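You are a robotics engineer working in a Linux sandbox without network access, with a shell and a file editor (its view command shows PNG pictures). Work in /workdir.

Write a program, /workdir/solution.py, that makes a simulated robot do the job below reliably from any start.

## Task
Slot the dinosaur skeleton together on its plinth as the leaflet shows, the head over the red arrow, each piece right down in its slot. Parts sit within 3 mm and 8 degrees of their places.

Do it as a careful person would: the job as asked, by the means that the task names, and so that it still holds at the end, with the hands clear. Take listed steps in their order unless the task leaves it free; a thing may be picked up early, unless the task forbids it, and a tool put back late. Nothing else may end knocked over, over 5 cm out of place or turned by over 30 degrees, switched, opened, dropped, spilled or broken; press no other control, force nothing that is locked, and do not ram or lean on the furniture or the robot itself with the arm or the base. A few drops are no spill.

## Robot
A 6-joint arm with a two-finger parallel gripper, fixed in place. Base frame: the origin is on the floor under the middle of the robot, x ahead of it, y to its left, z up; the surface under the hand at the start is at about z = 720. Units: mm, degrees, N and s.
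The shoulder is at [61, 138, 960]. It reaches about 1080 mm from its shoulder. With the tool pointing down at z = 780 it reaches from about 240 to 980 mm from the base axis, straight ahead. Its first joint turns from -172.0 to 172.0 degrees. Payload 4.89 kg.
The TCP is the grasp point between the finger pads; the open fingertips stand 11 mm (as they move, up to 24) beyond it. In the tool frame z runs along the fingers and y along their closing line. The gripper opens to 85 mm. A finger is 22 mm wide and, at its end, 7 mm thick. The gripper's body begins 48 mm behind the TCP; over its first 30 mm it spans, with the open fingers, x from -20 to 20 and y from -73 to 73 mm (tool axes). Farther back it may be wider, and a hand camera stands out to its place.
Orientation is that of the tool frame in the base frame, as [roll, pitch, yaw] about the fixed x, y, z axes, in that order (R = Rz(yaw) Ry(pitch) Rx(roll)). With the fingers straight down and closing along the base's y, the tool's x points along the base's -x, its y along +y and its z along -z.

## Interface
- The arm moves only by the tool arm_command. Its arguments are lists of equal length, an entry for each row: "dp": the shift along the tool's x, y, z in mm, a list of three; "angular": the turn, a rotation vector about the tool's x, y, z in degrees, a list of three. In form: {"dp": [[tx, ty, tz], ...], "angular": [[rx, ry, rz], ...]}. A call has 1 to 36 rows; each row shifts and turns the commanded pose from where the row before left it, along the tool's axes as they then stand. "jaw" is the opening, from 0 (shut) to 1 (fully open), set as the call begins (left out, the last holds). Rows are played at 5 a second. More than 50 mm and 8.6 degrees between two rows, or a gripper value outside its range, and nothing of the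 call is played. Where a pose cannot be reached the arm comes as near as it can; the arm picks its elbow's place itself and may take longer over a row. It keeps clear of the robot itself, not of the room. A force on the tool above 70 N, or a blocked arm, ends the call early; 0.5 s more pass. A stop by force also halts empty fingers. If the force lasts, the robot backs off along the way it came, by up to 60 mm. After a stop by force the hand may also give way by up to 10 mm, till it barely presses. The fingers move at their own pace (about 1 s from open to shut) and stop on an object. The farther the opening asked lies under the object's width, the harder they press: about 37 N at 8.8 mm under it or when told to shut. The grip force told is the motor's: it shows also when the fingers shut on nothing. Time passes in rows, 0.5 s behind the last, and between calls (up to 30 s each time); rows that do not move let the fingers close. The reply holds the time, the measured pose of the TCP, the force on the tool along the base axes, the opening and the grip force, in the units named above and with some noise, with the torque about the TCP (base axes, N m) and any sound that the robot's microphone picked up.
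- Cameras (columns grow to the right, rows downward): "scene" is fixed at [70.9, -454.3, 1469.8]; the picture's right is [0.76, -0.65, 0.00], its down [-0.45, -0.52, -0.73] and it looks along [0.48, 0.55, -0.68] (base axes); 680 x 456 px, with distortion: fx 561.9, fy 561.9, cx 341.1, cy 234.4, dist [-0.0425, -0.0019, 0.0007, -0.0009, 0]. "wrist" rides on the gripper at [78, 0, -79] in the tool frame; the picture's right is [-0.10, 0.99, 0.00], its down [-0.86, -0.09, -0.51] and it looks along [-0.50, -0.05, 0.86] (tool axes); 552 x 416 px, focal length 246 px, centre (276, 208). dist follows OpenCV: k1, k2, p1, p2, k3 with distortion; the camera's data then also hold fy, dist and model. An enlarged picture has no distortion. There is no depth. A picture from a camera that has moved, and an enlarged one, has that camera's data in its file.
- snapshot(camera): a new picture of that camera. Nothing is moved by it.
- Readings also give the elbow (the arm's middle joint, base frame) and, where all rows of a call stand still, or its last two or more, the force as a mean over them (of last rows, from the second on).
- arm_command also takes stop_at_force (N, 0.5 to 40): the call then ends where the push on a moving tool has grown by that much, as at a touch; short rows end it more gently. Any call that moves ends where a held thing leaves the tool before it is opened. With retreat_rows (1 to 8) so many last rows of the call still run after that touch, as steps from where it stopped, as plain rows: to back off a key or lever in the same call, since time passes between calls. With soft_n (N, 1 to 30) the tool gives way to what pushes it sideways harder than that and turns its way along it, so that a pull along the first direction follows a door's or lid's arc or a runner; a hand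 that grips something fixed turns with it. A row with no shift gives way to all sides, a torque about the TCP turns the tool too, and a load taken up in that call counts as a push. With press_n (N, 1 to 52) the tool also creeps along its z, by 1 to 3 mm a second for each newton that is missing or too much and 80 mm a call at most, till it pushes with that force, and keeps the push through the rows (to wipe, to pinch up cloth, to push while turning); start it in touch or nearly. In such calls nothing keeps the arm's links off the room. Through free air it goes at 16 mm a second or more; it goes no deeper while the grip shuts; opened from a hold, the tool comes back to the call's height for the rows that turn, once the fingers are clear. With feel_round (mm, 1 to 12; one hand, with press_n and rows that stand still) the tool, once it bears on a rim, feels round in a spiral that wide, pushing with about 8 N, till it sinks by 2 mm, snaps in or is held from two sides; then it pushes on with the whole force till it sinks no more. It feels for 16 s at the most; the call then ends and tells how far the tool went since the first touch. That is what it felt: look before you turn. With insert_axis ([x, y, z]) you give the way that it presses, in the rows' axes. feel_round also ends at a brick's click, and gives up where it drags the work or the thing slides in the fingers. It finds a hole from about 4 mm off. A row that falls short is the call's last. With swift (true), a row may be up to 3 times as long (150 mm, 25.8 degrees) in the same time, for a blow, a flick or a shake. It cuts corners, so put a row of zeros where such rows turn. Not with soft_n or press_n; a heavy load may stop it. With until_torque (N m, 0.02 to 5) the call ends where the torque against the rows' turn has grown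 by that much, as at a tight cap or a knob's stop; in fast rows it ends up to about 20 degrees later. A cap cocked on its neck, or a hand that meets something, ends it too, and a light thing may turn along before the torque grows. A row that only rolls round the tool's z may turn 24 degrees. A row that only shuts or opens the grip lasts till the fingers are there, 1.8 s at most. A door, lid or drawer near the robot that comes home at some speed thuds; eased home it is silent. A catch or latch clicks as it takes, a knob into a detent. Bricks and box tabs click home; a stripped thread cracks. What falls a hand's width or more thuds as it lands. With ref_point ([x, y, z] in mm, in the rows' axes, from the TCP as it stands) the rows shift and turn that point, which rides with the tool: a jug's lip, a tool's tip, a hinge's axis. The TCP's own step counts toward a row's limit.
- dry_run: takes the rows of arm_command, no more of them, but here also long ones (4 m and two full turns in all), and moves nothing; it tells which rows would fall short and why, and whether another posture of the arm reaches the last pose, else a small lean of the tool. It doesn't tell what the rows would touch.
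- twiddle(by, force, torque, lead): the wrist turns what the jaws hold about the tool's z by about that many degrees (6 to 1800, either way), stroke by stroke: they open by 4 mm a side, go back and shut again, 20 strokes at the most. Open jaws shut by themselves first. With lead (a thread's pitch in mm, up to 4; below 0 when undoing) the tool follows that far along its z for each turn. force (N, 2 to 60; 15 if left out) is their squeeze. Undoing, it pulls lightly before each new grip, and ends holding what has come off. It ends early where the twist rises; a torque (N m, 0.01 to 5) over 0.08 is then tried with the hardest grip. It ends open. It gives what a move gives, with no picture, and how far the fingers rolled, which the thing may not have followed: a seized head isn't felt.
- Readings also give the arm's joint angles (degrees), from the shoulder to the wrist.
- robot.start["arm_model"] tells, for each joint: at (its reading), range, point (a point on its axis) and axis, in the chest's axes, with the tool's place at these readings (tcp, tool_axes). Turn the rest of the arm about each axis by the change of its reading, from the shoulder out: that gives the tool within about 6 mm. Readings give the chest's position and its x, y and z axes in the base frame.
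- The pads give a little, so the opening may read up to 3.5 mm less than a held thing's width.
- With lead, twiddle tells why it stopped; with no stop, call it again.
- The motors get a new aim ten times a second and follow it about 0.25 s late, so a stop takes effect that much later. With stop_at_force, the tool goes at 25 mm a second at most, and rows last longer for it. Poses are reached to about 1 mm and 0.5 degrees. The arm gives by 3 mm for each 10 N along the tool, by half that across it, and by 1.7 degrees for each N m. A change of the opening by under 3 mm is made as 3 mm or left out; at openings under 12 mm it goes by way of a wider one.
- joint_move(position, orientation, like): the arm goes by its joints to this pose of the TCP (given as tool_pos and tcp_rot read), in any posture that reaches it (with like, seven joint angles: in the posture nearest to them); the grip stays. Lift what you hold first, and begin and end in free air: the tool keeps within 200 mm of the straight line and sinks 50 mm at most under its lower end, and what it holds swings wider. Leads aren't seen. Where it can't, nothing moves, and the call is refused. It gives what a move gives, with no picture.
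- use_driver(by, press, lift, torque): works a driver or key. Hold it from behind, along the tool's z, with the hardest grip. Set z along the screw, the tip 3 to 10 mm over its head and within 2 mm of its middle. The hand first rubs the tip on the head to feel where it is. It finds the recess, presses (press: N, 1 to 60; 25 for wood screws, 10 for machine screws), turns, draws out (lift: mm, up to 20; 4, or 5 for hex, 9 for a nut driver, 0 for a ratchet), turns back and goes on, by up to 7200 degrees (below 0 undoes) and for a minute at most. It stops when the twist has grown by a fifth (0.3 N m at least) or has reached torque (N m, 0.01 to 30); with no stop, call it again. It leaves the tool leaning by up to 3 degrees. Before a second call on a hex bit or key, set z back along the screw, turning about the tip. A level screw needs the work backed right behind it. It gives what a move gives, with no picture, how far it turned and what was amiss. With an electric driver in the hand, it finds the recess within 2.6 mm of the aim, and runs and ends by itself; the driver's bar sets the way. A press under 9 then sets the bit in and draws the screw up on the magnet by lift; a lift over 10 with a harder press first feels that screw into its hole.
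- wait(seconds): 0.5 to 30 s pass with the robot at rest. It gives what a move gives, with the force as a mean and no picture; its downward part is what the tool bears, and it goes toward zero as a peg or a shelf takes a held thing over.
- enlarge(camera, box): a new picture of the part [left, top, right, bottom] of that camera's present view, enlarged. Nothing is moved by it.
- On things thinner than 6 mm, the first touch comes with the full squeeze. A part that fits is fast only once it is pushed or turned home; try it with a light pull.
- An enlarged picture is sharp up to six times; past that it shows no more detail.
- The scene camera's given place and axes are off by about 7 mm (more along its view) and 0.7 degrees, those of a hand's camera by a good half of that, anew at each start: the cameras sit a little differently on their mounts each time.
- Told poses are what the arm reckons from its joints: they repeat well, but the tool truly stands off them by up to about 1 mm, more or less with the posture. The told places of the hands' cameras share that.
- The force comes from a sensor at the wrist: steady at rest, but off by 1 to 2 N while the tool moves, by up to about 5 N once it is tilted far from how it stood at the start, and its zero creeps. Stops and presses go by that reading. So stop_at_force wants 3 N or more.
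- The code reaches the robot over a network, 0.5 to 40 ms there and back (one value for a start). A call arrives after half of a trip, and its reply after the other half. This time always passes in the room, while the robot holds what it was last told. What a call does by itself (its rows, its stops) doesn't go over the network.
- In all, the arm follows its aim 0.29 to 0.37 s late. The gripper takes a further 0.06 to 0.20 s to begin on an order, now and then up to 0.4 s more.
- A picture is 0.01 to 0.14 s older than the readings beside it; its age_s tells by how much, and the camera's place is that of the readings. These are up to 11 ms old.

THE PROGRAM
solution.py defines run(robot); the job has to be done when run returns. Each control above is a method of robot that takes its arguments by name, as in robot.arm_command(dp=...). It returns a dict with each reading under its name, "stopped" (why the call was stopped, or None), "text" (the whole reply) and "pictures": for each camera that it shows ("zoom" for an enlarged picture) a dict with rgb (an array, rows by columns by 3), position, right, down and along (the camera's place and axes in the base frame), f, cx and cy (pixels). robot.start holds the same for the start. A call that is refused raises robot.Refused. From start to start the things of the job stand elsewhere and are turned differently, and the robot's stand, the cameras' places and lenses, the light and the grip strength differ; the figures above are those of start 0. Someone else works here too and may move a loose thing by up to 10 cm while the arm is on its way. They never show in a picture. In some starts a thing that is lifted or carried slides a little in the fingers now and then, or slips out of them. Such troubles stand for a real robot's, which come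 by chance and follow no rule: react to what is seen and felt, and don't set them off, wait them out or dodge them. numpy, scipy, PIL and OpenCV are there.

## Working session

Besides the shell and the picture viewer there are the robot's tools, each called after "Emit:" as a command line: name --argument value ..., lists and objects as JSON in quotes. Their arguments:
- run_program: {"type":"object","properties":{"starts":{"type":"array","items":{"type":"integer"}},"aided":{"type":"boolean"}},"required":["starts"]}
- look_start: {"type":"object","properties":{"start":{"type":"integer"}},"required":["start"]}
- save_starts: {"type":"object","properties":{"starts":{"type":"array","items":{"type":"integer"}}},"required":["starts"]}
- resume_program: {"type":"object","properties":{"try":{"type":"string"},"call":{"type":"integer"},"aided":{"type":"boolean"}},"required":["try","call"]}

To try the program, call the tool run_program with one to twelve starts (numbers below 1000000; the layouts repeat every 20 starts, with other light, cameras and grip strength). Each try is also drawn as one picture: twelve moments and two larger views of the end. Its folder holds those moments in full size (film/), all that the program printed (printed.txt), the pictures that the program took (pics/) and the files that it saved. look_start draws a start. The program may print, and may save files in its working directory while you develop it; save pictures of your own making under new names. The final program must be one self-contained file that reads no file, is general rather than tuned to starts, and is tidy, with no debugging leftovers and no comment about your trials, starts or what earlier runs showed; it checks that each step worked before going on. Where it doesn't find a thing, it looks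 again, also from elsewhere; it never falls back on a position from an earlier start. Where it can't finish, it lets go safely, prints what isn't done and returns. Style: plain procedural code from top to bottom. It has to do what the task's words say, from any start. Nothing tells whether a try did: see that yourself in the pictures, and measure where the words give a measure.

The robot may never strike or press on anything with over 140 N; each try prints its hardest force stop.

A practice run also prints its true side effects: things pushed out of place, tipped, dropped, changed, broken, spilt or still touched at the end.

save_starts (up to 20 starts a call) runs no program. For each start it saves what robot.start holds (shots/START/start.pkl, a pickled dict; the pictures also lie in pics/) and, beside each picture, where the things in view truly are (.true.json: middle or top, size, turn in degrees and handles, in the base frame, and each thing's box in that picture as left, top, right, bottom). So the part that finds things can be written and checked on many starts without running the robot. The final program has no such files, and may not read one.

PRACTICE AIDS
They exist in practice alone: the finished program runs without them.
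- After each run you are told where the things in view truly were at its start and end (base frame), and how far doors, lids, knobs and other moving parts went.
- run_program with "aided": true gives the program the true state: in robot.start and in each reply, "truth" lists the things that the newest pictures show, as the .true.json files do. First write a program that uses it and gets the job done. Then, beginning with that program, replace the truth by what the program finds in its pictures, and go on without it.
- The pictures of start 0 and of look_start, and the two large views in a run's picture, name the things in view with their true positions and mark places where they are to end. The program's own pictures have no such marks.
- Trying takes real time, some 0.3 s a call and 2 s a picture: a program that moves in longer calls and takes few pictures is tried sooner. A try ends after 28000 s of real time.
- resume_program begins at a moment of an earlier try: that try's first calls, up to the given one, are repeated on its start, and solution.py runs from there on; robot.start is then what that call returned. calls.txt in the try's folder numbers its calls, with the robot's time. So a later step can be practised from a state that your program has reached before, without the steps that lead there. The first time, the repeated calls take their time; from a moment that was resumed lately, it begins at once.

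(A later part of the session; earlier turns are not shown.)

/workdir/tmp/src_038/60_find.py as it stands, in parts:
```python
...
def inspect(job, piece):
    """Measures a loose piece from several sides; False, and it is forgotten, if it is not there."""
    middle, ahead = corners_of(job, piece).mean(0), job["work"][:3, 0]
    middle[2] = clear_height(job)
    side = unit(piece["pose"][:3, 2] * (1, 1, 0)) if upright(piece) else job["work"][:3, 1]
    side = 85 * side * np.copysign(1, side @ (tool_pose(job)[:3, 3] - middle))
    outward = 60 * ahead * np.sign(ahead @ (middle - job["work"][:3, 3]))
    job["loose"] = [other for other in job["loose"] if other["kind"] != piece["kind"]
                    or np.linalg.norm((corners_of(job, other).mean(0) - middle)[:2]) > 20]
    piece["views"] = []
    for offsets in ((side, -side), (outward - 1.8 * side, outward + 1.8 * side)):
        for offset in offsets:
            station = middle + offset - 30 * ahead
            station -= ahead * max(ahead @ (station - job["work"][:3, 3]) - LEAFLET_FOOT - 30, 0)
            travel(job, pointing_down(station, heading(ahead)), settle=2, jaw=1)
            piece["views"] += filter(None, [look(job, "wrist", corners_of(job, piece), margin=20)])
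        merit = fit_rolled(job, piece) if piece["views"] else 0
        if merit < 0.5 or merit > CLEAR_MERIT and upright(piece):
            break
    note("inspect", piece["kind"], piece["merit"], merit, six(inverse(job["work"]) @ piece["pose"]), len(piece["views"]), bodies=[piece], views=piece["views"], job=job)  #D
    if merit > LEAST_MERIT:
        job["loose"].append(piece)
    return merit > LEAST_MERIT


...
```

Emit:
run_program --starts '[3,4,6,8,11]' --aided true

```text
start 3: the program ran to its end; ended at 1968 s after 1275 calls; force stops 0; side effects: none; picture: runs/038_start3/film.png
truly, at the start (base frame, mm): hind leg piece middle [614.0, 68.0, 772.0], turned -92.0 degrees; foreleg piece middle [597.0, -314.0, 772.0], turned 88.0 degrees; backbone middle [765.0, -73.0, 752.0], turned 88.0 degrees; small rib middle [618.0, 162.0, 753.0], turned -93.0 degrees; medium rib middle [594.0, -377.0, 759.0], turned 88.0 degrees; large rib middle [617.0, 131.0, 764.0], turned -92.0 degrees; large rib middle [592.0, -440.0, 764.0], turned 88.0 degrees; medium rib middle [621.0, 225.0, 759.0], turned 88.0 degrees; small rib middle [599.0, -283.0, 753.0], turned 88.0 degrees; tail bone middle [615.0, 99.0, 740.0], turned 88.0 degrees; tail bone middle [619.0, 194.0, 740.0], turned 88.0 degrees; tail bone middle [593.0, -408.0, 740.0], turned 89.0 degrees; neck frill middle [723.0, -390.0, 754.0], turned 88.0 degrees; horn piece middle [595.0, -346.0, 747.0], turned -93.0 degrees
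truly, at the end (base frame, mm): hind leg piece middle [654.0, -36.0, 775.0], turned -92.0 degrees; foreleg piece middle [648.0, -183.0, 775.0], turned 88.0 degrees; backbone middle [651.0, -106.0, 816.0], turned -92.0 degrees; small rib middle [652.0, -59.0, 825.0], turned -92.0 degrees; medium rib middle [650.0, -141.0, 823.0], turned 89.0 degrees; large rib middle [651.0, -121.0, 820.0], turned -91.0 degrees; large rib middle [651.0, -100.0, 820.0], turned 88.0 degrees; medium rib middle [652.0, -79.0, 823.0], turned 88.0 degrees; small rib middle [649.0, -161.0, 824.0], turned 89.0 degrees; tail bone middle [653.0, 38.0, 823.0], turned 85.0 degrees; tail bone middle [654.0, -10.0, 825.0], turned -93.0 degrees; tail bone middle [654.0, 14.0, 817.0], turned 88.0 degrees; neck frill middle [723.0, -390.0, 754.0], turned 88.0 degrees; horn piece middle [595.0, -346.0, 747.0], turned -93.0 degrees; dinosaur plinth middle [651.0, -109.0, 728.0], turned -92.0 degrees; black work board middle [648.0, -109.0, 722.0], turned -92.0 degrees
Not slotted in: tail bone, frill, horns
cpu 798

start 4: the program ran to its end; ended at 799 s after 405 calls; force stops 0; side effects: dino rib2 on the floor; picture: runs/038_start4/film.png
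truly, at the start (base frame, mm): hind leg piece middle [600.0, 233.0, 780.0], turned 94.0 degrees; foreleg piece middle [632.0, -235.0, 780.0], turned 94.0 degrees; backbone middle [768.0, 39.0, 756.0], turned 104.0 degrees; small rib middle [598.0, 266.0, 760.0], turned 94.0 degrees; medium rib middle [636.0, -301.0, 766.0], turned 94.0 degrees; large rib middle [604.0, 167.0, 772.0], turned 94.0 degrees; large rib middle [616.0, -363.0, 770.0], turned 88.0 degrees; medium rib middle [593.0, 332.0, 766.0], turned 94.0 degrees; small rib middle [630.0, -202.0, 760.0], turned 94.0 degrees; tail bone middle [602.0, 200.0, 746.0], turned 94.0 degrees; tail bone middle [596.0, 299.0, 746.0], turned 94.0 degrees; tail bone middle [639.0, -334.0, 746.0], turned 94.0 degrees; neck frill middle [773.0, -299.0, 761.0], turned 94.0 degrees; horn piece middle [633.0, -268.0, 753.0], turned 94.0 degrees; dinosaur plinth middle [666.0, -14.0, 733.0], turned -86.0 degrees; black work board middle [661.0, -14.0, 727.0], turned -86.0 degrees
truly, at the end (base frame, mm): hind leg piece middle [660.0, 64.0, 783.0], turned 94.0 degrees; foreleg piece middle [671.0, -92.0, 783.0], turned 94.0 degrees; backbone middle [665.0, -9.0, 826.0], turned -86.0 degrees; small rib middle [598.0, 266.0, 760.0], turned 94.0 degrees; medium rib middle [368.0, 73.0, 2.0], turned 35.0 degrees; large rib middle [666.0, -25.0, 830.0], turned 94.0 degrees; large rib middle [665.0, -3.0, 830.0], turned 94.0 degrees; medium rib middle [663.0, 18.0, 834.0], turned 94.0 degrees; small rib middle [630.0, -202.0, 760.0], turned 94.0 degrees; tail bone middle [602.0, 200.0, 746.0], turned 94.0 degrees; tail bone middle [596.0, 299.0, 746.0], turned 94.0 degrees; tail bone middle [639.0, -334.0, 746.0], turned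 94.0 degrees; neck frill middle [773.0, -299.0, 761.0], turned 94.0 degrees; horn piece middle [633.0, -268.0, 753.0], turned 94.0 degrees; dinosaur plinth middle [666.0, -14.0, 733.0], turned -86.0 degrees; black work board middle [661.0, -14.0, 727.0], turned -86.0 degrees
Not slotted in: medium rib, small rib, small rib, tail bone, tail bone, tail bone, frill, horns
cpu 453

start 6: the program ran to its end; ended at 1319 s after 722 calls; force stops 0; side effects: none; picture: runs/038_start6/film.png
truly, at the start (base frame, mm): hind leg piece middle [498.0, 286.0, 779.0], turned 91.0 degrees; foreleg piece middle [502.0, -167.0, 779.0], turned 91.0 degrees; backbone middle [663.0, 68.0, 756.0], turned 98.0 degrees; small rib middle [497.0, 318.0, 761.0], turned 91.0 degrees; medium rib middle [503.0, -231.0, 766.0], turned 91.0 degrees; large rib middle [498.0, 223.0, 771.0], turned 91.0 degrees; large rib middle [503.0, -294.0, 771.0], turned 91.0 degrees; medium rib middle [497.0, 382.0, 766.0], turned 91.0 degrees; small rib middle [502.0, -135.0, 761.0], turned 91.0 degrees; tail bone middle [498.0, 254.0, 747.0], turned 91.0 degrees; tail bone middle [497.0, 350.0, 747.0], turned 91.0 degrees; tail bone middle [503.0, -262.0, 747.0], turned 91.0 degrees; neck frill middle [634.0, -237.0, 762.0], turned 91.0 degrees; horn piece middle [501.0, -199.0, 754.0], turned 88.0 degrees
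truly, at the end (base frame, mm): hind leg piece middle [457.0, -2.0, 783.0], turned -173.0 degrees; foreleg piece middle [479.0, 106.0, 765.0], turned -150.0 degrees; backbone middle [392.0, 106.0, 736.0], turned 29.0 degrees; small rib middle [497.0, 318.0, 761.0], turned 91.0 degrees; medium rib middle [503.0, -231.0, 766.0], turned 91.0 degrees; large rib middle [499.0, 227.0, 771.0], turned 91.0 degrees; large rib middle [503.0, -294.0, 771.0], turned 91.0 degrees; medium rib middle [497.0, 382.0, 766.0], turned 91.0 degrees; small rib middle [502.0, -135.0, 761.0], turned 91.0 degrees; tail bone middle [498.0, 254.0, 747.0], turned 91.0 degrees; tail bone middle [497.0, 350.0, 747.0], turned 91.0 degrees; tail bone middle [503.0, -262.0, 747.0], turned 91.0 degrees; neck frill middle [634.0, -237.0, 762.0], turned 91.0 degrees; horn piece middle [501.0, -199.0, 754.0], turned 88.0 degrees; dinosaur plinth middle [533.0, 7.0, 734.0], turned 7.0 degrees; black work board middle [542.0, 44.0, 729.0], turned -89.0 degrees
Not slotted in: backbone, large rib, large rib, medium rib, medium rib, small rib, small rib, tail bone, tail bone, tail bone, frill, horns
cpu 718

start 8: the program ran to its end; ended at 3242 s after 1605 calls; force stops 1, the hardest at 70 N; side effects: none; picture: runs/038_start8/film.png
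truly, at the start (base frame, mm): hind leg piece middle [656.0, 242.0, 776.0], turned 86.0 degrees; foreleg piece middle [622.0, -231.0, 776.0], turned 86.0 degrees; backbone middle [808.0, 21.0, 755.0], turned 86.0 degrees; small rib middle [658.0, 275.0, 756.0], turned 86.0 degrees; medium rib middle [617.0, -298.0, 762.0], turned 86.0 degrees; large rib middle [651.0, 175.0, 768.0], turned 86.0 degrees; large rib middle [613.0, -364.0, 768.0], turned 86.0 degrees; medium rib middle [663.0, 342.0, 762.0], turned 86.0 degrees; small rib middle [625.0, -197.0, 756.0], turned 86.0 degrees; tail bone middle [653.0, 209.0, 742.0], turned -93.0 degrees; tail bone middle [660.0, 309.0, 742.0], turned 86.0 degrees; tail bone middle [615.0, -331.0, 742.0], turned 86.0 degrees; neck frill middle [754.0, -315.0, 757.0], turned 86.0 degrees; horn piece middle [618.0, -264.0, 749.0], turned 86.0 degrees; dinosaur plinth middle [687.0, -15.0, 729.0], turned -94.0 degrees; black work board middle [682.0, -14.0, 723.0], turned -94.0 degrees
truly, at the end (base frame, mm): hind leg piece middle [612.0, 344.0, 788.0], turned 143.0 degrees; foreleg piece middle [742.0, 250.0, 779.0], turned 143.0 degrees; backbone middle [679.0, 300.0, 834.0], turned -38.0 degrees; small rib middle [641.0, 330.0, 851.0], turned 142.0 degrees; medium rib middle [709.0, 277.0, 836.0], turned 142.0 degrees; large rib middle [675.0, 303.0, 839.0], turned 143.0 degrees; large rib middle [692.0, 290.0, 836.0], turned 142.0 degrees; medium rib middle [658.0, 316.0, 846.0], turned 140.0 degrees; small rib middle [726.0, 263.0, 835.0], turned 139.0 degrees; tail bone middle [581.0, 378.0, 854.0], turned -38.0 degrees; tail bone middle [601.0, 361.0, 858.0], turned 143.0 degrees; tail bone middle [559.0, 393.0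, 850.0], turned 140.0 degrees; neck frill middle [867.0, 235.0, 713.0], turned 73.0 degrees; horn piece middle [552.0, -78.0, 749.0], turned 98.0 degrees; dinosaur plinth middle [677.0, 299.0, 729.0], turned -37.0 degrees; black work board middle [560.0, 180.0, 723.0], turned -82.0 degrees
Not slotted in: frill, horns
cpu 1514

start 11: the program ran to its end; ended at 1419 s after 869 calls; force stops 0; side effects: dino rib3 on the floor; picture: runs/038_start11/film.png
truly, at the start (base frame, mm): hind leg piece middle [551.0, 291.0, 791.0], turned 90.0 degrees; foreleg piece middle [554.0, -165.0, 791.0], turned 90.0 degrees; backbone middle [715.0, 80.0, 768.0], turned 82.0 degrees; small rib middle [551.0, 323.0, 772.0], turned 90.0 degrees; medium rib middle [555.0, -229.0, 778.0], turned 90.0 degrees; large rib middle [551.0, 226.0, 783.0], turned 90.0 degrees; large rib middle [555.0, -293.0, 783.0], turned 90.0 degrees; medium rib middle [550.0, 387.0, 778.0], turned 90.0 degrees; small rib middle [554.0, -133.0, 772.0], turned 90.0 degrees; tail bone middle [551.0, 258.0, 758.0], turned 90.0 degrees; tail bone middle [551.0, 355.0, 758.0], turned 90.0 degrees; tail bone middle [555.0, -261.0, 758.0], turned -90.0 degrees; neck frill middle [687.0, -236.0, 773.0], turned 90.0 degrees; horn piece middle [553.0, -197.0, 765.0], turned 90.0 degrees; dinosaur plinth middle [600.0, 47.0, 745.0], turned -90.0 degrees; black work board middle [595.0, 47.0, 740.0], turned -90.0 degrees
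truly, at the end (base frame, mm): hind leg piece middle [598.0, 117.0, 794.0], turned 91.0 degrees; foreleg piece middle [600.0, -34.0, 794.0], turned 91.0 degrees; backbone middle [599.0, 46.0, 836.0], turned -89.0 degrees; small rib middle [551.0, 323.0, 772.0], turned 90.0 degrees; medium rib middle [597.0, 73.0, 862.0], turned 85.0 degrees; large rib middle [285.0, 117.0, 14.0], turned 60.0 degrees; large rib middle [599.0, 31.0, 839.0], turned 91.0 degrees; medium rib middle [550.0, 387.0, 778.0], turned 90.0 degrees; small rib middle [554.0, -133.0, 772.0], turned 90.0 degrees; tail bone middle [551.0, 259.0, 758.0], turned 90.0 degrees; tail bone middle [551.0, 355.0, 758.0], turned 90.0 degrees; tail bone middle [555.0, -261.0, 758.0], turned -90.0 degrees; neck frill middle [687.0, -236.0, 773.0], turned 90.0 degrees; horn piece middle [553.0, -197.0, 765.0], turned 90.0 degrees; dinosaur plinth middle [599.0, 42.0, 745.0], turned -89.0 degrees; black work board middle [595.0, 47.0, 740.0], turned -90.0 degrees
Not slotted in: medium rib, medium rib, small rib, small rib, tail bone, tail bone, tail bone, frill, horns
cpu 751
```

```bash
cd /workdir && python3 dev/dr.py 038 260 | grep -v "t[89][0-9] m9[0-9]) F./[0-9]* up OK$"; python3 dev/score.py 038
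```

```text
== 038_start11
  72 hind: F0/0 DROP(-145,244,30) x-5748 stock x-9625 F0/0 LOST x-11116 stock x-12488 E11/51+ LOST x-12342 stock x-16637 E10/57 up down @230(-209,0,67 t81 m6282) F1/0 up OK
  356 large: F0/0 DROP(-161,-11,119) x-1458 stock x-4881 stock x-31 F0/0 up down @489(303,0,90 t0 m7190) F0/0 up OK
  520 medium: F0/0 DROP(-40,25,130) x-9182 stock x-355 x-352 x-365 x-362 x-360 x-361 x-375 x-368 x-366 x-363 x-377 x-378 x-362 x-353 x-364 x-368 x-381 x-369 x-350 END
== 038_start3
  73 hind: F0/0 DROP(-45,73,47) x-7101 stock x34 OK
  140 backbone: F1/0 DROP(110,-153,30) @154(45,32,72 t82 m12782) stock @187(46,20,1 t89 m8093) E26/35 up down x-320 E26/48 up down @236(-14,110,-0 t90 m266) F8/56 up OK
  282 large: F0/0 DROP(-89,-334,30) x-4649 F0/0 up OK
  328 large: F0/0 DROP(62,239,29) x-3969 stock @372(236,-0,2 t2 m10492) F0/0 up OK
  403 medium: F0/0 DROP(-30,332,31) x-3485 stock @451(333,1,-3 t2 m636) F0/0 up OK
  483 medium: F0/0 DROP(-194,-50,30) x-7125 stock x-16574 F0/0 up OK
  562 small: F0/0 DROP(-76,270,31) x-4619 F0/0 up OK
  640 tail: F0/0 DROP(-65,301,30) x-4573 stock x-5088 E9/48 up down @708(297,-1,85 t50 m6874) F0/0 up OK
  835 tail: F0/0 DROP(-23,146,103) x-5218 stock @883(147,86,-15 t15 m75) @904(147,86,90 t19 m70) x59 @946(147,86,90 t20 m67) @967(147,86,90 t19 m63) @988(147,86,90 t20 m82) @1009(147,86,89 t19 m78) x62 x53 @1072(147,86,90 t19 m75) @1093(147,86,90 t20 m81) @1114(
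== 038_start4
  107 backbone: F1/0 DROP(69,-155,30) @121(51,28,65 t71 m10619) F1/0 up OK
  155 large: F0/0 DROP(-176,-346,30) x-4730 stock x-12540 F0/15 up OK
  266 medium: F0/0 DROP(-137,32,142) x-1247 stock x-1077 x-4880 F0/0 up OK
== 038_start6
  44 foreleg: F0/0 DROP(-37,-75,45) x-8979 stock x24 E11/47+ up down x-10724 F0/0 up OK
  141 hind: F0/0 DROP(-201,196,30) x-11287 stock x-15475 F0/0 up OK
  215 backbone: F1/0 DROP(-195,-116,101) @230(37,25,67 t73 m12617) stock x-11224 E25/28 up down x-180 E26/48 up down @312(16,112,-127 t53 m303) F8/56 SHORT SHORT SHORT @325(16,112,-127 t53 m303) F8/56 SHORT SHORT SHORT @338(16,112,-127 t53 m299) F9/56 SHORT SHOR
== 038_start8
  72 hind: F0/0 DROP(-98,254,30) x-4944 F0/0 up OK
  181 large: F0/0 DROP(-161,-11,125) x-8669 stock x-11514 F0/0 up OK
  256 medium: F0/0 DROP(42,354,29) x-9036 stock @304(353,1,89 t1 m8174) F0/0 up OK
  336 medium: F0/0 DROP(-193,-274,30) x-9736 stock x-16377 F0/0 up OK
  415 small: F0/0 DROP(-81,287,30) x-4985 F0/0 up OK
  460 small: F0/0 DROP(-164,-187,30) x-7492 stock x-13517 F0/0 LOST x-11274 stock x-10734 F0/0 up OK
  581 tail: F0/0 DROP(-69,320,30) x-4890 F0/0 up OK
  645 tail: F0/0 DROP(-69,220,76) x-4588 stock x-4948 E9/48 LOST x-4144 stock @744(320,3,0 t53 m6498) E24/20+ up down @772(173,2,1 t45 m4870) E8/47 SHORT SHORT SHORT @785(173,3,1 t45 m4860) E20/47 SHORT SHORT SHORT @801(173,3,0 t45 m4848) E25/34 @816(173,2,0 t47
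  932 tail: F0/0 DROP(-154,-321,30) x-6508 stock x-13319 F0/0 up OK
  1078 frill: F0/0 DROP(-41,-115,135) @1093(-291,57,-67 t39 m5402) stock @1126(-113,111,96 t5 m382) F0/0 up down @1259(314,88,68 t57 m5169) stock x-11777 SHORT SHORT @1304(234,-6,0 t38 m18328) E21/48 SHORT SHORT SHORT SHORT SHORT @1318(234,-6,-0 t38 m18340) E23/
038_start11 worst 242.5 la-10[21.1 -0.2 -0.5]0 me-32[0.2 -1.5 18.8]11 me32[-62.2 -1.5 19.6]11 sm-53[226.1 -48.0 -73.3]1 sm53[122.2 -48.0 -72.1]1 ta-104[-115.8 -44.2 -86.8]1 | rock  | lifts 12 enters 5 regrips 3 reseats 3 inspects 37
038_start3 worst 210.0 la11[1.8 0.4 0.1]2 ta-129[0.6 -1.3 -1.2]2 ta-154[0.5 -3.1 12.5]17 fr110[173.3 81.8 -86.0]0 ho137[108.0 -47.7 -86.1]1 | rock 2 4 | lifts 22 enters 10 regrips 4 reseats 3 inspects 49
038_start4 worst 247.7 me32[-64.2 -0.8 0.8]1 sm-53[-230.7 -48.3 -76.2]0 sm53[131.5 -49.0 -74.9]0 ta-104[-112.9 -48.9 -89.7]0 ta-129[-87.5 -48.9 -82.2]0 ta-154[-62.3 -48.9 -74.1]0 | rock  | lifts 9 enters 6 regrips 0 reseats 0 inspects 14
038_start6 worst 289.7 fo77[-116.6 104.8 -17.2]106 ba0[-123.3 115.4 -87.7]103 la-10[3.1 222.5 -56.9]84 la11[-17.4 222.5 -56.6]84 me-32[-27.8 -232.6 -65.5]84 me32[-89.8 -232.6 -64.7]84 | rock  | lifts 10 enters 4 regrips 6 reseats 6 inspects 33
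038_start8 worst 387.6 fo77[2.9 -0.0 -0.4]3 hi-77[-0.5 -3.2 8.6]7 ba0[5.8 2.0 11.1]9 la-10[6.5 2.0 11.8]9 la11[6.5 1.8 9.1]7 me-32[7.0 2.1 14.9]9 | rock 1 1 13 | lifts 28 enters 12 regrips 9 reseats 3 inspects 61
```

```bash
cd /workdir && cat dev/dr.py dev/ev.py && sed -i 's/six(inverse(job\["work"\]) @ piece\["pose"\]), len(piece\["views"\]), bodies/six(inverse(job["work"]) @ piece["pose"]), bodies/' src/60_find.py && sed -i -E '/^[0-9]+ inspect /s/\] [0-9]$/]/' runs/038*/notes.txt && python3 dev/dr.py 038 420 | grep -v "t[89][0-9] m9[0-9]) F./[0-9]* up OK$"
```

```text
# one compact line for each piece that needed more than one go
import sys,re,glob,os
for d in sorted(glob.glob(f'/workdir/runs/{sys.argv[1]}*')):
    print('==',os.path.basename(d)); cur=[]; odd=False; last=None
    def flush():
        global cur,odd
        if odd: print(' ',' '.join(cur)[:int(sys.argv[2]) if len(sys.argv)>2 else 420])
        cur=[]; odd=False
    for l in open(d+'/notes.txt'):
        w=l.replace('[',' ').replace(']',' ').split(); n,k=w[0],w[1]
        if k=='inspect':
            v=list(map(float,w[-8:])); import numpy as np; from scipy.spatial.transform import Rotation as R
            M=R.from_rotvec(v[5:],degrees=True).as_matrix(); tilt=np.degrees(np.arccos(abs(M[2,2])))
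            if not cur: cur.append(f'{n} {w[2]}:')
            elif v[1]>0.62: cur.append(f'@{n}({v[2]:.0f},{v[3]:.0f},{v[4]:.0f} t{tilt:.0f} m{v[1]*100:.0f})'); odd=True
            else: cur.append(f'x{v[1]*100:.0f}')
        elif k=='DROP': cur.append('DROP(%.0f,%.0f,%.0f)'%tuple(map(float,w[-3:]))); odd=True
        elif k=='plan':
            s=f"{'F' if w[3]=='True' else 'f' if w[4]=='5.97' else 'E'}{float(w[2]):.0f}/{float(w[7]):.0f}"
            if last=='plan': cur[-1]=s+'+'
            else: cur.append(s)
        elif k=='grip' and float(w[2])<2: cur.append('empty')
        elif k=='lift' and float(w[2])<2 and not cur[-1].startswith('DROP'): cur.append('LOST'); odd=True
        elif k=='lift' and float(w[2])>=2: cur.append('up')
        elif k=='seen' and float(w[2])<=0.3: cur.append('unseen')
        elif k in('down','SHORT','stock','poke'): cur.append(k) if cur else 0
        elif k=='DONE' or (k=='CHECK' and 'DONE' not in open(d+'/notes.txt').read()): cur.append('OK'); flush()
        last=k
    cur.append('END'); flush()
# merged timeline: key notes and true movements of the plinth, board and leaflet
exec(open('/workdir/dev/lib.py').read())
import re
d=sys.argv[1]; lo=int(sys.argv[2]) if len(sys.argv)>2 else 0; hi=int(sys.argv[3]) if len(sys.argv)>3 else 10**6
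pat=sys.argv[4] if len(sys.argv)>4 else 'DROP|inspect|plan|grip |lift|SHORT|down|CHECK|touch|inhand'
rec=load_rec(d); out=[]; last={}
for n,(name,kw,r) in enumerate(rec):
    t=r.get('truth') or []; t=t['things'] if isinstance(t,dict) else t
    for o in t:
        if any(k in o['name'] for k in('plinth','work board','leaflet')):
            c=np.array(o['centre']); k=o['name'].split()[-1]
            if k=='board' and c[2]<650: continue
            if k in last and np.linalg.norm(c-last[k])>3: out.append((n-.5,f"{n} ** {k} moved {c-last[k]} {name} {r.get('tool_pos')} {r.get('tcp_rot')}")); last[k]=c
            last.setdefault(k,c)
prev=None
for l in open(f'/workdir/runs/{d}/notes.txt'):
    if re.search(pat,l):
        l=re.sub(r'(\d\d)\.\d\d',r'\1',l.rstrip())[:150]
        if ' plan ' in l and prev and ' plan ' in prev: out.pop(); l+=' +'
        out.append((int(l.split()[0]),l)); prev=l
for n,l in sorted(out,key=lambda e:e[0]):
    if lo<=n<=hi: print(l)
== 038_start11
  520 medium: F0/0 DROP(-40,25,130) x47 stock @572(-4,33,88 t79 m97) @588(-4,33,88 t79 m96) @604(-4,33,88 t79 m97) @620(-4,33,88 t79 m96) @636(-4,33,89 t79 m97) @652(-4,33,88 t79 m97) @668(-4,33,88 t79 m97) @684(-4,34,88 t79 m96) @700(-4,33,88 t79 m97) @716(-4,33,88 t79 m97) @732(-4,33,88 t79 m97) @748(-4,33,88 t79 m97) @764(-4,33,88 t79 m97) @780(-4,33,88 t79 m95) @796(-4,33,88 t79 m96) @812(-4,33,88 t79 m97) @828(-4,
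== 038_start3
  73 hind: F0/0 DROP(-45,73,47) x25 stock @117(0,74,16 t90 m97) OK
  140 backbone: F1/0 DROP(110,-153,30) x31 stock @187(81,46,20 t2 m81) E26/35 up down @212(-3,15,110 t2 m85) E26/48 up down @236(3,-14,110 t1 m89) F8/56 up OK
  835 tail: F0/0 DROP(-23,146,103) x31 stock @883(1,147,86 t89 m95) @904(1,147,86 t89 m93) @925(1,147,86 t89 m94) @946(1,147,86 t89 m96) @967(1,147,86 t89 m95) @988(1,147,86 t89 m95) @1009(1,147,86 t90 m92) @1030(1,147,86 t89 m94) @1051(1,147,86 t89 m95) @1072(1,147,86 t89 m96) @1093(1,147,86 t89 m92) @1114(1,147,86 t89 m91) @1135(1,147,86 t89 m95) @1156(1,147,86 t89 m94) @1177(1,147,86 t89 m96) @1198(1,147,86 t89 m95)
== 038_start4
  107 backbone: F1/0 DROP(69,-155,30) @121(106,51,28 t89 m85) F1/0 up OK
== 038_start6
  215 backbone: F1/0 DROP(-195,-116,101) x29 stock @263(-112,60,12 t11 m84) E25/28 up down @288(-2,-16,112 t1 m92) E26/48 up down @312(3,16,112 t1 m93) F8/56 SHORT SHORT SHORT @325(3,16,112 t1 m93) F8/56 SHORT SHORT SHORT @338(3,16,112 t1 m94) F9/56 SHORT SHORT @350(3,16,112 t1 m94) F9/56 up @478(-22,25,102 t89 m90) F1/0 up down x31 stock x28 SHORT SHORT x49 SHORT SHORT SHORT SHORT SHORT SHORT SHORT SHORT x52 x49 stock
== 038_start8
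  1078 frill: F0/0 DROP(-41,-115,135) x31 stock @1126(4,-113,111 t84 m87) F0/0 up down x31 stock x29 SHORT SHORT @1304(183,234,-6 t1 m87) E21/48 SHORT SHORT SHORT SHORT SHORT @1318(183,234,-6 t0 m89) E23/35 SHORT SHORT @1334(183,234,-7 t0 m90) E24/20+ SHORT SHORT @1350(183,234,-6 t0 m87) E23/35+ SHORT SHORT @1369(183,234,-6 t0 m85) E24/20+ SHORT SHORT @1385(183,234,-6 t0 m87) E21/48 SHORT SHORT @1400(183,234,-6 t0 m88)
```

```bash
cd /workdir && wc -l src/* && cat src/00_head* src/10_models* src/20_geom*
```

```text
   12 src/00_head.py
   47 src/10_models.py
  244 src/20_geom.py
  226 src/30_vision.py
  121 src/40_robot.py
  131 src/50_calib.py
  346 src/60_find.py
  385 src/70_pick.py
  333 src/80_place.py
  106 src/90_run.py
 1951 total
"""Slots the dinosaur skeleton together on its plinth.

Every part of the kit is a flat plate of known outline, so each is found and measured by fitting its
edges in the pictures. The plinth gives the kit's size and calibrates both cameras. Poses are 4 x 4
matrices in the base frame; units are mm, degrees and N.
"""
from itertools import product

import cv2
import numpy as np
from scipy.spatial.transform import Rotation

# Outlines of the kit's plates in mm at nominal size. The cross pieces are symmetric: their right
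# halves are given, with y up from the foot.
HALF_OUTLINES = {
    "foreleg": """
        12.5,73 21.2,53.9 19.3,30.6 16.4,17.5 16.3,1.4 17.8,0 34.1,0 35.6,1.4 35.7,17 31.7,30.7
        38.5,53.8 35.7,78.8 21.3,103.9 11.7,105.9 5.2,105.7 3.2,102.6 3.2,92.4""",
    "hind leg": """
        15.5,73.1 29.8,54 27.9,31 25,17.4 25,1.9 26.2,0 42.9,0 44.4,1.5 44.3,17.7 40.4,30.8
        47.2,54 44.4,79 26.5,104 12.7,105.9 5.2,105.9 3.2,102.9 3.2,92.6""",
    "large rib": """
        3.2,60.6 3.2,50.1 5.1,47.1 10.4,47.2 11.5,48.4 12.1,54.7 14.2,55.1 20.8,50.4 27.7,42.5
        31.8,34.9 35.2,24.6 36.9,12.5 35.9,1.3 37.1,0 43.4,0 44.7,1.4 45.4,13.9 43.7,27.8
        39.2,41.8 32.1,53.9 23.8,62.5 12.1,69.7 11.4,72.1 8.5,73 7.6,85.7 3.7,89.5""",
    "medium rib": """
        3.2,49.9 3.2,39.5 5.1,36.5 10,36.5 11.4,37.5 11.7,42.9 14,43.7 18.8,39.9 24.2,32.7
        27.9,24.2 29.4,16.9 29.7,9.6 28.6,1.3 30.2,0 36.5,0 37.8,1.6 38.7,12.3 37.1,24.6 33.7,35.4
        27.5,46 20.7,52.8 12.1,58.4 11.4,61 8.8,62.5 7.4,74.6 4.4,78.7""",
    "small rib": """
        3.2,38.4 3.2,27.9 5.1,25 10.3,25 11.4,26 11.8,29.7 14.1,30.5 16.7,27.8 20,22.2 21.8,15.5
        21.9,8.1 20.4,1.4 21.7,0 28.3,0 29.8,1.3 30.9,11 29.9,21.3 26.2,31.6 20.9,39.2 12,46.5
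        11.5,49.3 8.7,51 7.9,63.5 4,67.4""",
    "tail bone": """
        3.2,12.5 3.2,2.9 5.2,0 11.4,0 12.6,1.3 12.6,12.5 19.6,18.8 19.2,20.9 8.5,25.6 6.7,36.6
        2.8,39.5""",
    "frill": """
        3.2,14.5 3.2,2.9 5.2,0 18.5,0 19.9,2.7 25.7,6.3 31.3,11.4 35.8,17.9 38.2,24.6 42.7,26.4
        44.8,29.9 43.6,34.7 37.9,37.9 36.7,41.8 39.6,46.2 38.6,51 34.2,53.4 29.3,52.1 25.2,56.4
        24.7,62.3 21.1,65.2 16.8,64.8 13.8,62 6.5,63.7 5,67.2 1.5,69.4""",
    "horns": """
        3.2,12.3 3.2,2.8 5.1,0 13.2,0 15.2,17 23.8,32.3 25.7,52.2 24.7,53.2 21.3,53.3 14.7,35.6
        5.5,27.5""",
}
# The backbone has x toward the head and its origin midway between the ends of its two leg slots.
BACKBONE_OUTLINE = """
    -207.2,-27.8 -206.2,-28.8 -182.6,-28.8 -142.3,-20.6 -106.4,-14.3 -82.2,-13.5 -80.2,-10.4
    -80.2,0.1 -73.9,0.1 -73.9,-9.8 -72.7,-12.4 -39.2,-4.8 -0.1,1 39.1,-4.8 72.7,-12.4 73.9,-10.4
    73.9,0 80.1,0 80.3,-10.6 82.1,-13.3 102,-13.4 125.8,-25 148.5,-28.8 182.8,-28.9 188.5,-22.1
    176.3,-17.6 176.5,-15.4 187.3,-15.6 195.7,-20.3 197.8,-19.5 195.2,-6 182.8,5.7 179.4,25.7
    177.8,26 170.3,10.7 163.5,9.8 149,16.5 141.4,17.7 140,15.6 139.9,6.6 133.5,6.7 133.5,15.3
    131.2,19.1 125.1,20.1 115,19.7 113,16.9 112.9,8 106.6,8 106.6,16.7 104.8,19.2 100,19.3 78,21.9
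    57.1,26.9 56.3,25.4 56.2,16.8 49.9,16.7 49.7,25.1 47.2,29.5 36.9,32.1 35.1,29.8 34.9,20.9
    28.7,20.9 28.6,29.6 26.2,33 15.5,34.2 14,31.9 13.9,23 7.7,23 7.5,32.1 5.7,34.8 -0.1,35.2
    -5.5,34.9 -7.2,32.3 -7,23.3 -13.3,23.3 -13.5,32 -15.3,34.4 -26.3,33.6 -28.4,30.4 -28.6,21.8
    -34.9,21.7 -35.2,30.5 -36.5,33 -47.5,30.7 -49.6,26.7 -49.8,18.1 -56.2,17.9 -56,26.3 -57.3,28.4
    -75.9,24.6 -98.1,18.4 -100.7,14 -100.9,5.6 -107.2,5.5 -107.2,13.6 -109.5,15.5 -123.5,11.4
    -126,6.3 -126,-1.9 -132.4,-1.8 -132.3,6.6 -133.5,8.4 -148.5,3.8 -150.9,-1.5 -150.9,-9.9
    -157.5,-9.9 -157.5,-1.1 -158.5,0.3 -182.7,-7.7 -207.1,-23.1"""
THICKNESS = 5.97
PLINTH_SIZE = (260.0, 120.3, 19.4)
PLINTH_SLOTS = ((77.0, 6.4, 71.9), (-77.0, 6.4, 89.2))  # place along the plinth, width, length
ARROW = ((95.7, -19.1), (124.4, 0.0), (95.7, 19.1))
PLINTH_SLOT_DEPTH = 13.2
LEGS, LEG_PLACE = ("foreleg", "hind leg"), 77.0
JOINT_DEPTH = 27.0  # how far two slotted plates slide into one another, at most
HOVER = JOINT_DEPTH + 14  # how far over its seat a piece is held to be measured
# The leaflet's order, with each piece's place along the skeleton.
STEPS = (("foreleg", 77.0), ("hind leg", -77.0), ("backbone", 0.0), ("large rib", -10.3),
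         ("large rib", 10.7), ("medium rib", -31.8), ("medium rib", 31.8), ("small rib", -52.9),
         ("small rib", 53.0), ("tail bone", -104.0), ("tail bone", -129.2), ("tail bone", -154.2),
         ("frill", 109.8), ("horns", 136.7))
# Where the fingertips may take each kind of piece, in its outline's axes.
GRIPS = {"foreleg": [(0, 80)], "hind leg": [(0, 80)], "backbone": [(15, 7)],
         "large rib": [(0, 76.5)], "medium rib": [(0, 66)], "small rib": [(0, 55)],
         "tail bone": [(0, 28.5)], "frill": [(0, 44)], "horns": [(14, 30), (-14, 30)]}
# Where a fallen piece may be pinched by its edges: x, y, the closing line's angle, and the width.
PINCHES = {"foreleg": [(28.3, 57, 15, 19), (26, 19, 0, 19), (16, 89, 90, 33)],
           "hind leg": [(37.3, 56, 10, 19), (34.6, 19, 0, 19), (14, 89, 90, 33)],
           "backbone": [(0, 17, 90, 35), (42, 13, 81, 36), (-42, 13, 99, 37), (92, 3, 88, 34),
                        (-92, 3, 97, 34)],
           "large rib": [(0, 83, 0, 16), (39, 27, 15, 9)],
           "medium rib": [(0, 72.3, 0, 16), (32.5, 24, 15, 9)],
           "small rib": [(0, 61, 0, 16), (26, 14, 5, 9)],
           "tail bone": [(0, 19, 0, 39), (0, 20, 90, 40)],
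           "frill": [(0, 47, 0, 79), (0, 35, 90, 70), (1.3, 32.6, 59, 76)],
           "horns": [(0, 44, 0, 50), (0, 8, 0, 29)]}
# How a piece may be put down to be taken anew: cost, tilt from lying flat, and roll in its plane.
# It stands, rights itself, lies flat, or falls flat.
RESTING_POSTURES = ((0, 90, 0), (8, 90, 20), (8, 90, -20), (15, 0, 0), (15, 180, 0), (25, 50, 90),
                    (25, 50, -90), (25, 50, 180), (25, 130, 90), (25, 130, -90), (25, 130, 180))
STEEPEST_LEAN = 57.0  # of the tool from the vertical
LANES = (-155.0, 105.0)  # across the board: the ways past the racks and the skeleton
CARRYING_HEIGHT = 30.0
LEAFLET_FOOT = 180.0  # across the board; the leaflet leans back from there
PLINTH_TOP_GUESS = 746.0
RACK_HEIGHT = 17.0
BOARD_SIZE = (320.0, 790.0)  # across and along, at most
SKELETON_HEIGHT = 160.0
ARM_GIVE = 0.4  # mm for each newton along the tool
ROCKING_TORQUE = 140.0  # N mm about a leg, from which on the backbone may lift off the other
COLOURS = {  # hue from, hue to, saturation from, saturation to
    "foreleg": (125, 200, 0.25, 1), "hind leg": (62, 135, 0.3, 1), "backbone": (22, 55, 0.2, 0.8),
    "large rib": (-20, 21, 0.45, 1), "medium rib": (8, 35, 0.55, 1), "small rib": (25, 62, 0.55, 1),
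    "frill": (195, 245, 0.25, 1), "horns": (10, 80, 0.02, 0.6), "tail bone": (250, 352, 0.22, 1),
}
# The grid over the board on which loose pieces are looked for, in the work frame, and the
# directions of edge that are told apart there.
GRID_CORNER, GRID_CELL, GRID_SIZE = (-240, -495, -12), 3.0, (160, 331, 60)
TANGENTS = np.array([way / np.linalg.norm(way) for way in np.array([*np.ndindex(3, 3, 3)])[:13] - 1])
LEAST_MERIT, CLEAR_MERIT = 0.74, 0.85  # of a fit that is believed, and of one beyond doubt
PROBE_WEIGHTS = np.repeat([1 / 90, 0.35 / 30, -0.3 / 30], [90, 30, 30])  # rim, face, surroundings

X, Y, Z = np.eye(3)


# ---------------------------------------------------------------- poses

def pose(axes=np.eye(3), origin=(0, 0, 0)):
    matrix = np.eye(4)
    matrix[:3, :3], matrix[:3, 3] = axes, origin
    return matrix


def shift(*vector):
    return pose(origin=vector)


def turn(vector):
    return pose(Rotation.from_rotvec(vector, degrees=True).as_matrix())


def inverse(matrix):
    return pose(matrix[:3, :3].T, -matrix[:3, :3].T @ matrix[:3, 3])


def apply(matrix, points):
    return np.asarray(points) @ matrix[:3, :3].T + matrix[:3, 3]


def turn_of(matrix):
    return Rotation.from_matrix(matrix[:3, :3]).as_rotvec(degrees=True)


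def nudged(matrix, change, pivot=np.zeros(3)):
    """The pose shifted by change[:3] and turned by change[3:] about a pivot, in its own axes."""
    return matrix @ shift(*(pivot + change[:3])) @ turn(change[3:]) @ shift(*-pivot)


def gap_between(first, second):
    """How much two poses differ: millimetres of shift and degrees of turn together."""
    step = inverse(first) @ second
    return np.linalg.norm([*step[:3, 3], *turn_of(step)])


def unit(vectors):
    return vectors / np.maximum(np.linalg.norm(vectors, axis=-1, keepdims=True), 1e-9)


def heading(vector):
    return np.degrees(np.arctan2(vector[1], vector[0]))


def wrapped(angle):
    return (angle + 180) % 360 - 180


def pointing_down(position, yaw):
    """A tool pose with the fingers down; the hand camera then looks toward the heading yaw."""
    return shift(*position) @ turn(yaw * Z) @ pose(np.diag([-1.0, 1.0, -1.0]))


# ---------------------------------------------------------------- shapes

def parse_outline(text):
    return np.array([pair.split(",") for pair in text.split()], float)


def rectangle(middle_x, length, width):
    return np.array([(-1, -1), (1, -1), (1, 1), (-1, 1)]) * (length / 2, width / 2) + (middle_x, 0)


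def inside(shape, points):
    """Which of the points (x, y) lie within a plate's outline."""
    a, b = shape["sides"]
    x, y = points[:, :1], points[:, 1:2]
    spans = (a[:, 1] > y) != (b[:, 1] > y)
    cut = a[:, 0] + (y - a[:, 1]) * (b[:, 0] - a[:, 0]) / (b[:, 1] - a[:, 1] + 1e-12)
    return (spans & (x < cut)).sum(1) % 2 == 1


def crossings(kind, x):
    """The heights at which a piece's outline crosses the vertical at x."""
    a, b = KIT[kind]["sides"]
    spans = (a[:, 0] > x) != (b[:, 0] > x)
    a, b = a[spans], b[spans]
    return a[:, 1] + (x - a[:, 0]) * (b[:, 1] - a[:, 1]) / (b[:, 0] - a[:, 0])


def make_shape(loops, thickness, marks=(), spacing=1.5, bevel=0.14):
    """A plate between z = -thickness / 2 and +thickness / 2, with sample points on its edges.

    The first loop runs anticlockwise and holes clockwise; marks are printed on the +z face. An edge
    sample is a point, its tangent and the normals of the two faces that meet there.
    """
    half, edges = thickness / 2, []
    for number, loop in enumerate([*loops, *marks]):
        corners = np.c_[loop, np.zeros(len(loop))]
        sides = np.roll(corners, -1, 0) - corners
        normals = np.cross(unit(sides), Z)
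        for corner, side, normal, before in zip(corners, sides, normals, np.roll(normals, 1, 0)):
            count = round(np.linalg.norm(side) / spacing)
            for point in corner + np.outer((np.arange(count) + 0.5) / max(count, 1), side):
                if number >= len(loops):
                    edges.append((point + half * Z, unit(side), Z, Z))
                else:
                    edges += [(point + half * face - bevel * (face + normal), unit(side), face,
                               normal) for face in (Z, -Z)]
            if number < len(loops) and np.cross(before, normal)[2] > 0:
                edges += [(corner + z * half * Z, Z, before, normal) for z in (-0.4, 0.4)]
    shape = {"half": half, "edges": np.array(edges), "outline": loops[0],
             "sides": (np.vstack(loops), np.vstack([np.roll(loop, -1, 0) for loop in loops])),
             "low": loops[0].min(0), "high": loops[0].max(0)}
    evenly = np.outer(np.arange(1500), (0.7548777, 0.5698403)) % 1
    points = shape["low"] + evenly * (shape["high"] - shape["low"])
    deep = np.all([inside(shape, points + 1.5 * way[:2]) for way in (X, -X, Y, -Y)], 0)
    shape["face"] = np.c_[points, np.zeros(len(points))][deep][:150]
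    return shape


def make_kit():
    kit = {"backbone": make_shape([parse_outline(BACKBONE_OUTLINE)], THICKNESS, spacing=2.0)}
    for kind, text in HALF_OUTLINES.items():
        right = parse_outline(text)
        kit[kind] = make_shape([np.vstack([right, right[::-1] * (-1, 1)])], THICKNESS)
    slots = [rectangle(*slot)[::-1] for slot in PLINTH_SLOTS]
    kit["plinth"] = make_shape([rectangle(0, *PLINTH_SIZE[:2]), *slots], PLINTH_SIZE[2],
                               [np.array(ARROW)], spacing=3.0, bevel=0)
    return kit


KIT = make_kit()


def hidden_by(shape, placing, points, eye):
    """Which points a plate hides from the eye; placing maps the plate's axes to the base frame."""
    back = np.linalg.inv(placing)
    start = apply(back, points)
    ray = apply(back, eye) - start + 1e-9
    bounds = np.array([[*shape["low"] - 1, -shape["half"]], [*shape["high"] + 1, shape["half"]]])
    cuts = (bounds[:, None] - start) / ray
    near, far = np.maximum(cuts.min(0).max(1), 0), np.minimum(cuts.max(0).min(1), 1)
    hidden = near < far
    if hidden.any():
        first = (start + ray * near[:, None])[hidden, :2]
        run = (ray * (far - near)[:, None])[hidden, None, :2]
        a, b = shape["sides"]
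        side, gap = b - a, a - first[:, None]
        cross = run[..., 0] * side[:, 1] - run[..., 1] * side[:, 0] + 1e-12
        on_run = (gap[..., 0] * side[:, 1] - gap[..., 1] * side[:, 0]) / cross
        on_side = (gap[..., 0] * run[..., 1] - gap[..., 1] * run[..., 0]) / cross
        crossed = (abs(on_run - 0.5) < 0.5) & (abs(on_side - 0.5) < 0.5)
        hidden[hidden] = crossed.any(1) | inside(shape, first)
    return hidden


def fingertip_reach(opening):
    """How far the fingertips stand beyond the TCP: they swing on links as the jaws open."""
    return np.sqrt(57.2 ** 2 - (opening / 2 - 5.5) ** 2) - 33.0


def plate(loop, thickness):
    return {"half": thickness / 2, "low": np.min(loop, 0), "high": np.max(loop, 0),
            "sides": (np.array(loop), np.roll(loop, -1, 0))}


def hand_plates(tool, opening, margin):
    """The gripper as a few plates, each with its placing."""
    side = opening / 2 - 0.3 * margin
    tip = fingertip_reach(opening) + margin
    pad, finger = side + 7 + 1.3 * margin, side + 13.5 + 1.3 * margin
    parts = [([(side, tip), (side, tip - 39), (pad, tip - 39), (pad, tip)], 22),
             ([(pad, tip - 6), (pad, tip - 45), (finger, tip - 45), (finger, tip - 8)], 16),
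             ([(side, tip - 38), (3, -95), (21, -95), (finger + 1, tip - 38)], 39),
             ([(finger, tip - 38), (30, -90), (side + 62, -70), (side + 31, tip - 46)], 27),
             ([(0, -48), (0, -300), (45, -300), (45, -80), (22, -48)], 42),
             ([(0, -90), (0, -300), (45, -300), (45, -90)], 90)]
    return [(plate(loop, width + 2 * margin), tool @ pose(np.c_[way * Y, Z, way * X]))
            for loop, width in parts for way in (1, -1)]


def arm_plates(tool, opening, margin):
    """The gripper, its camera and the arm's wrist as plates, each with its placing."""
    wrist = apply(tool, -242 * Z)
    outward = (wrist - 60 * X)[:2]
    bearing = heading(outward) - np.degrees(np.arcsin(min(131 / np.linalg.norm(outward), 1)))
    left = apply(turn(bearing * Z), Y)
    back = unit(np.cross(left, tool[:3, 2]))
    return hand_plates(tool, opening, margin) + [
        (plate(rectangle(20, 164 + 2 * margin, 40 + 2 * margin), 52 + 2 * margin),
         tool @ shift(0, 0, -100)),
        (plate(rectangle(100, 130, 250), 130),
         pose(np.c_[back, left, np.cross(back, left)], wrist - 65 * left))]
```

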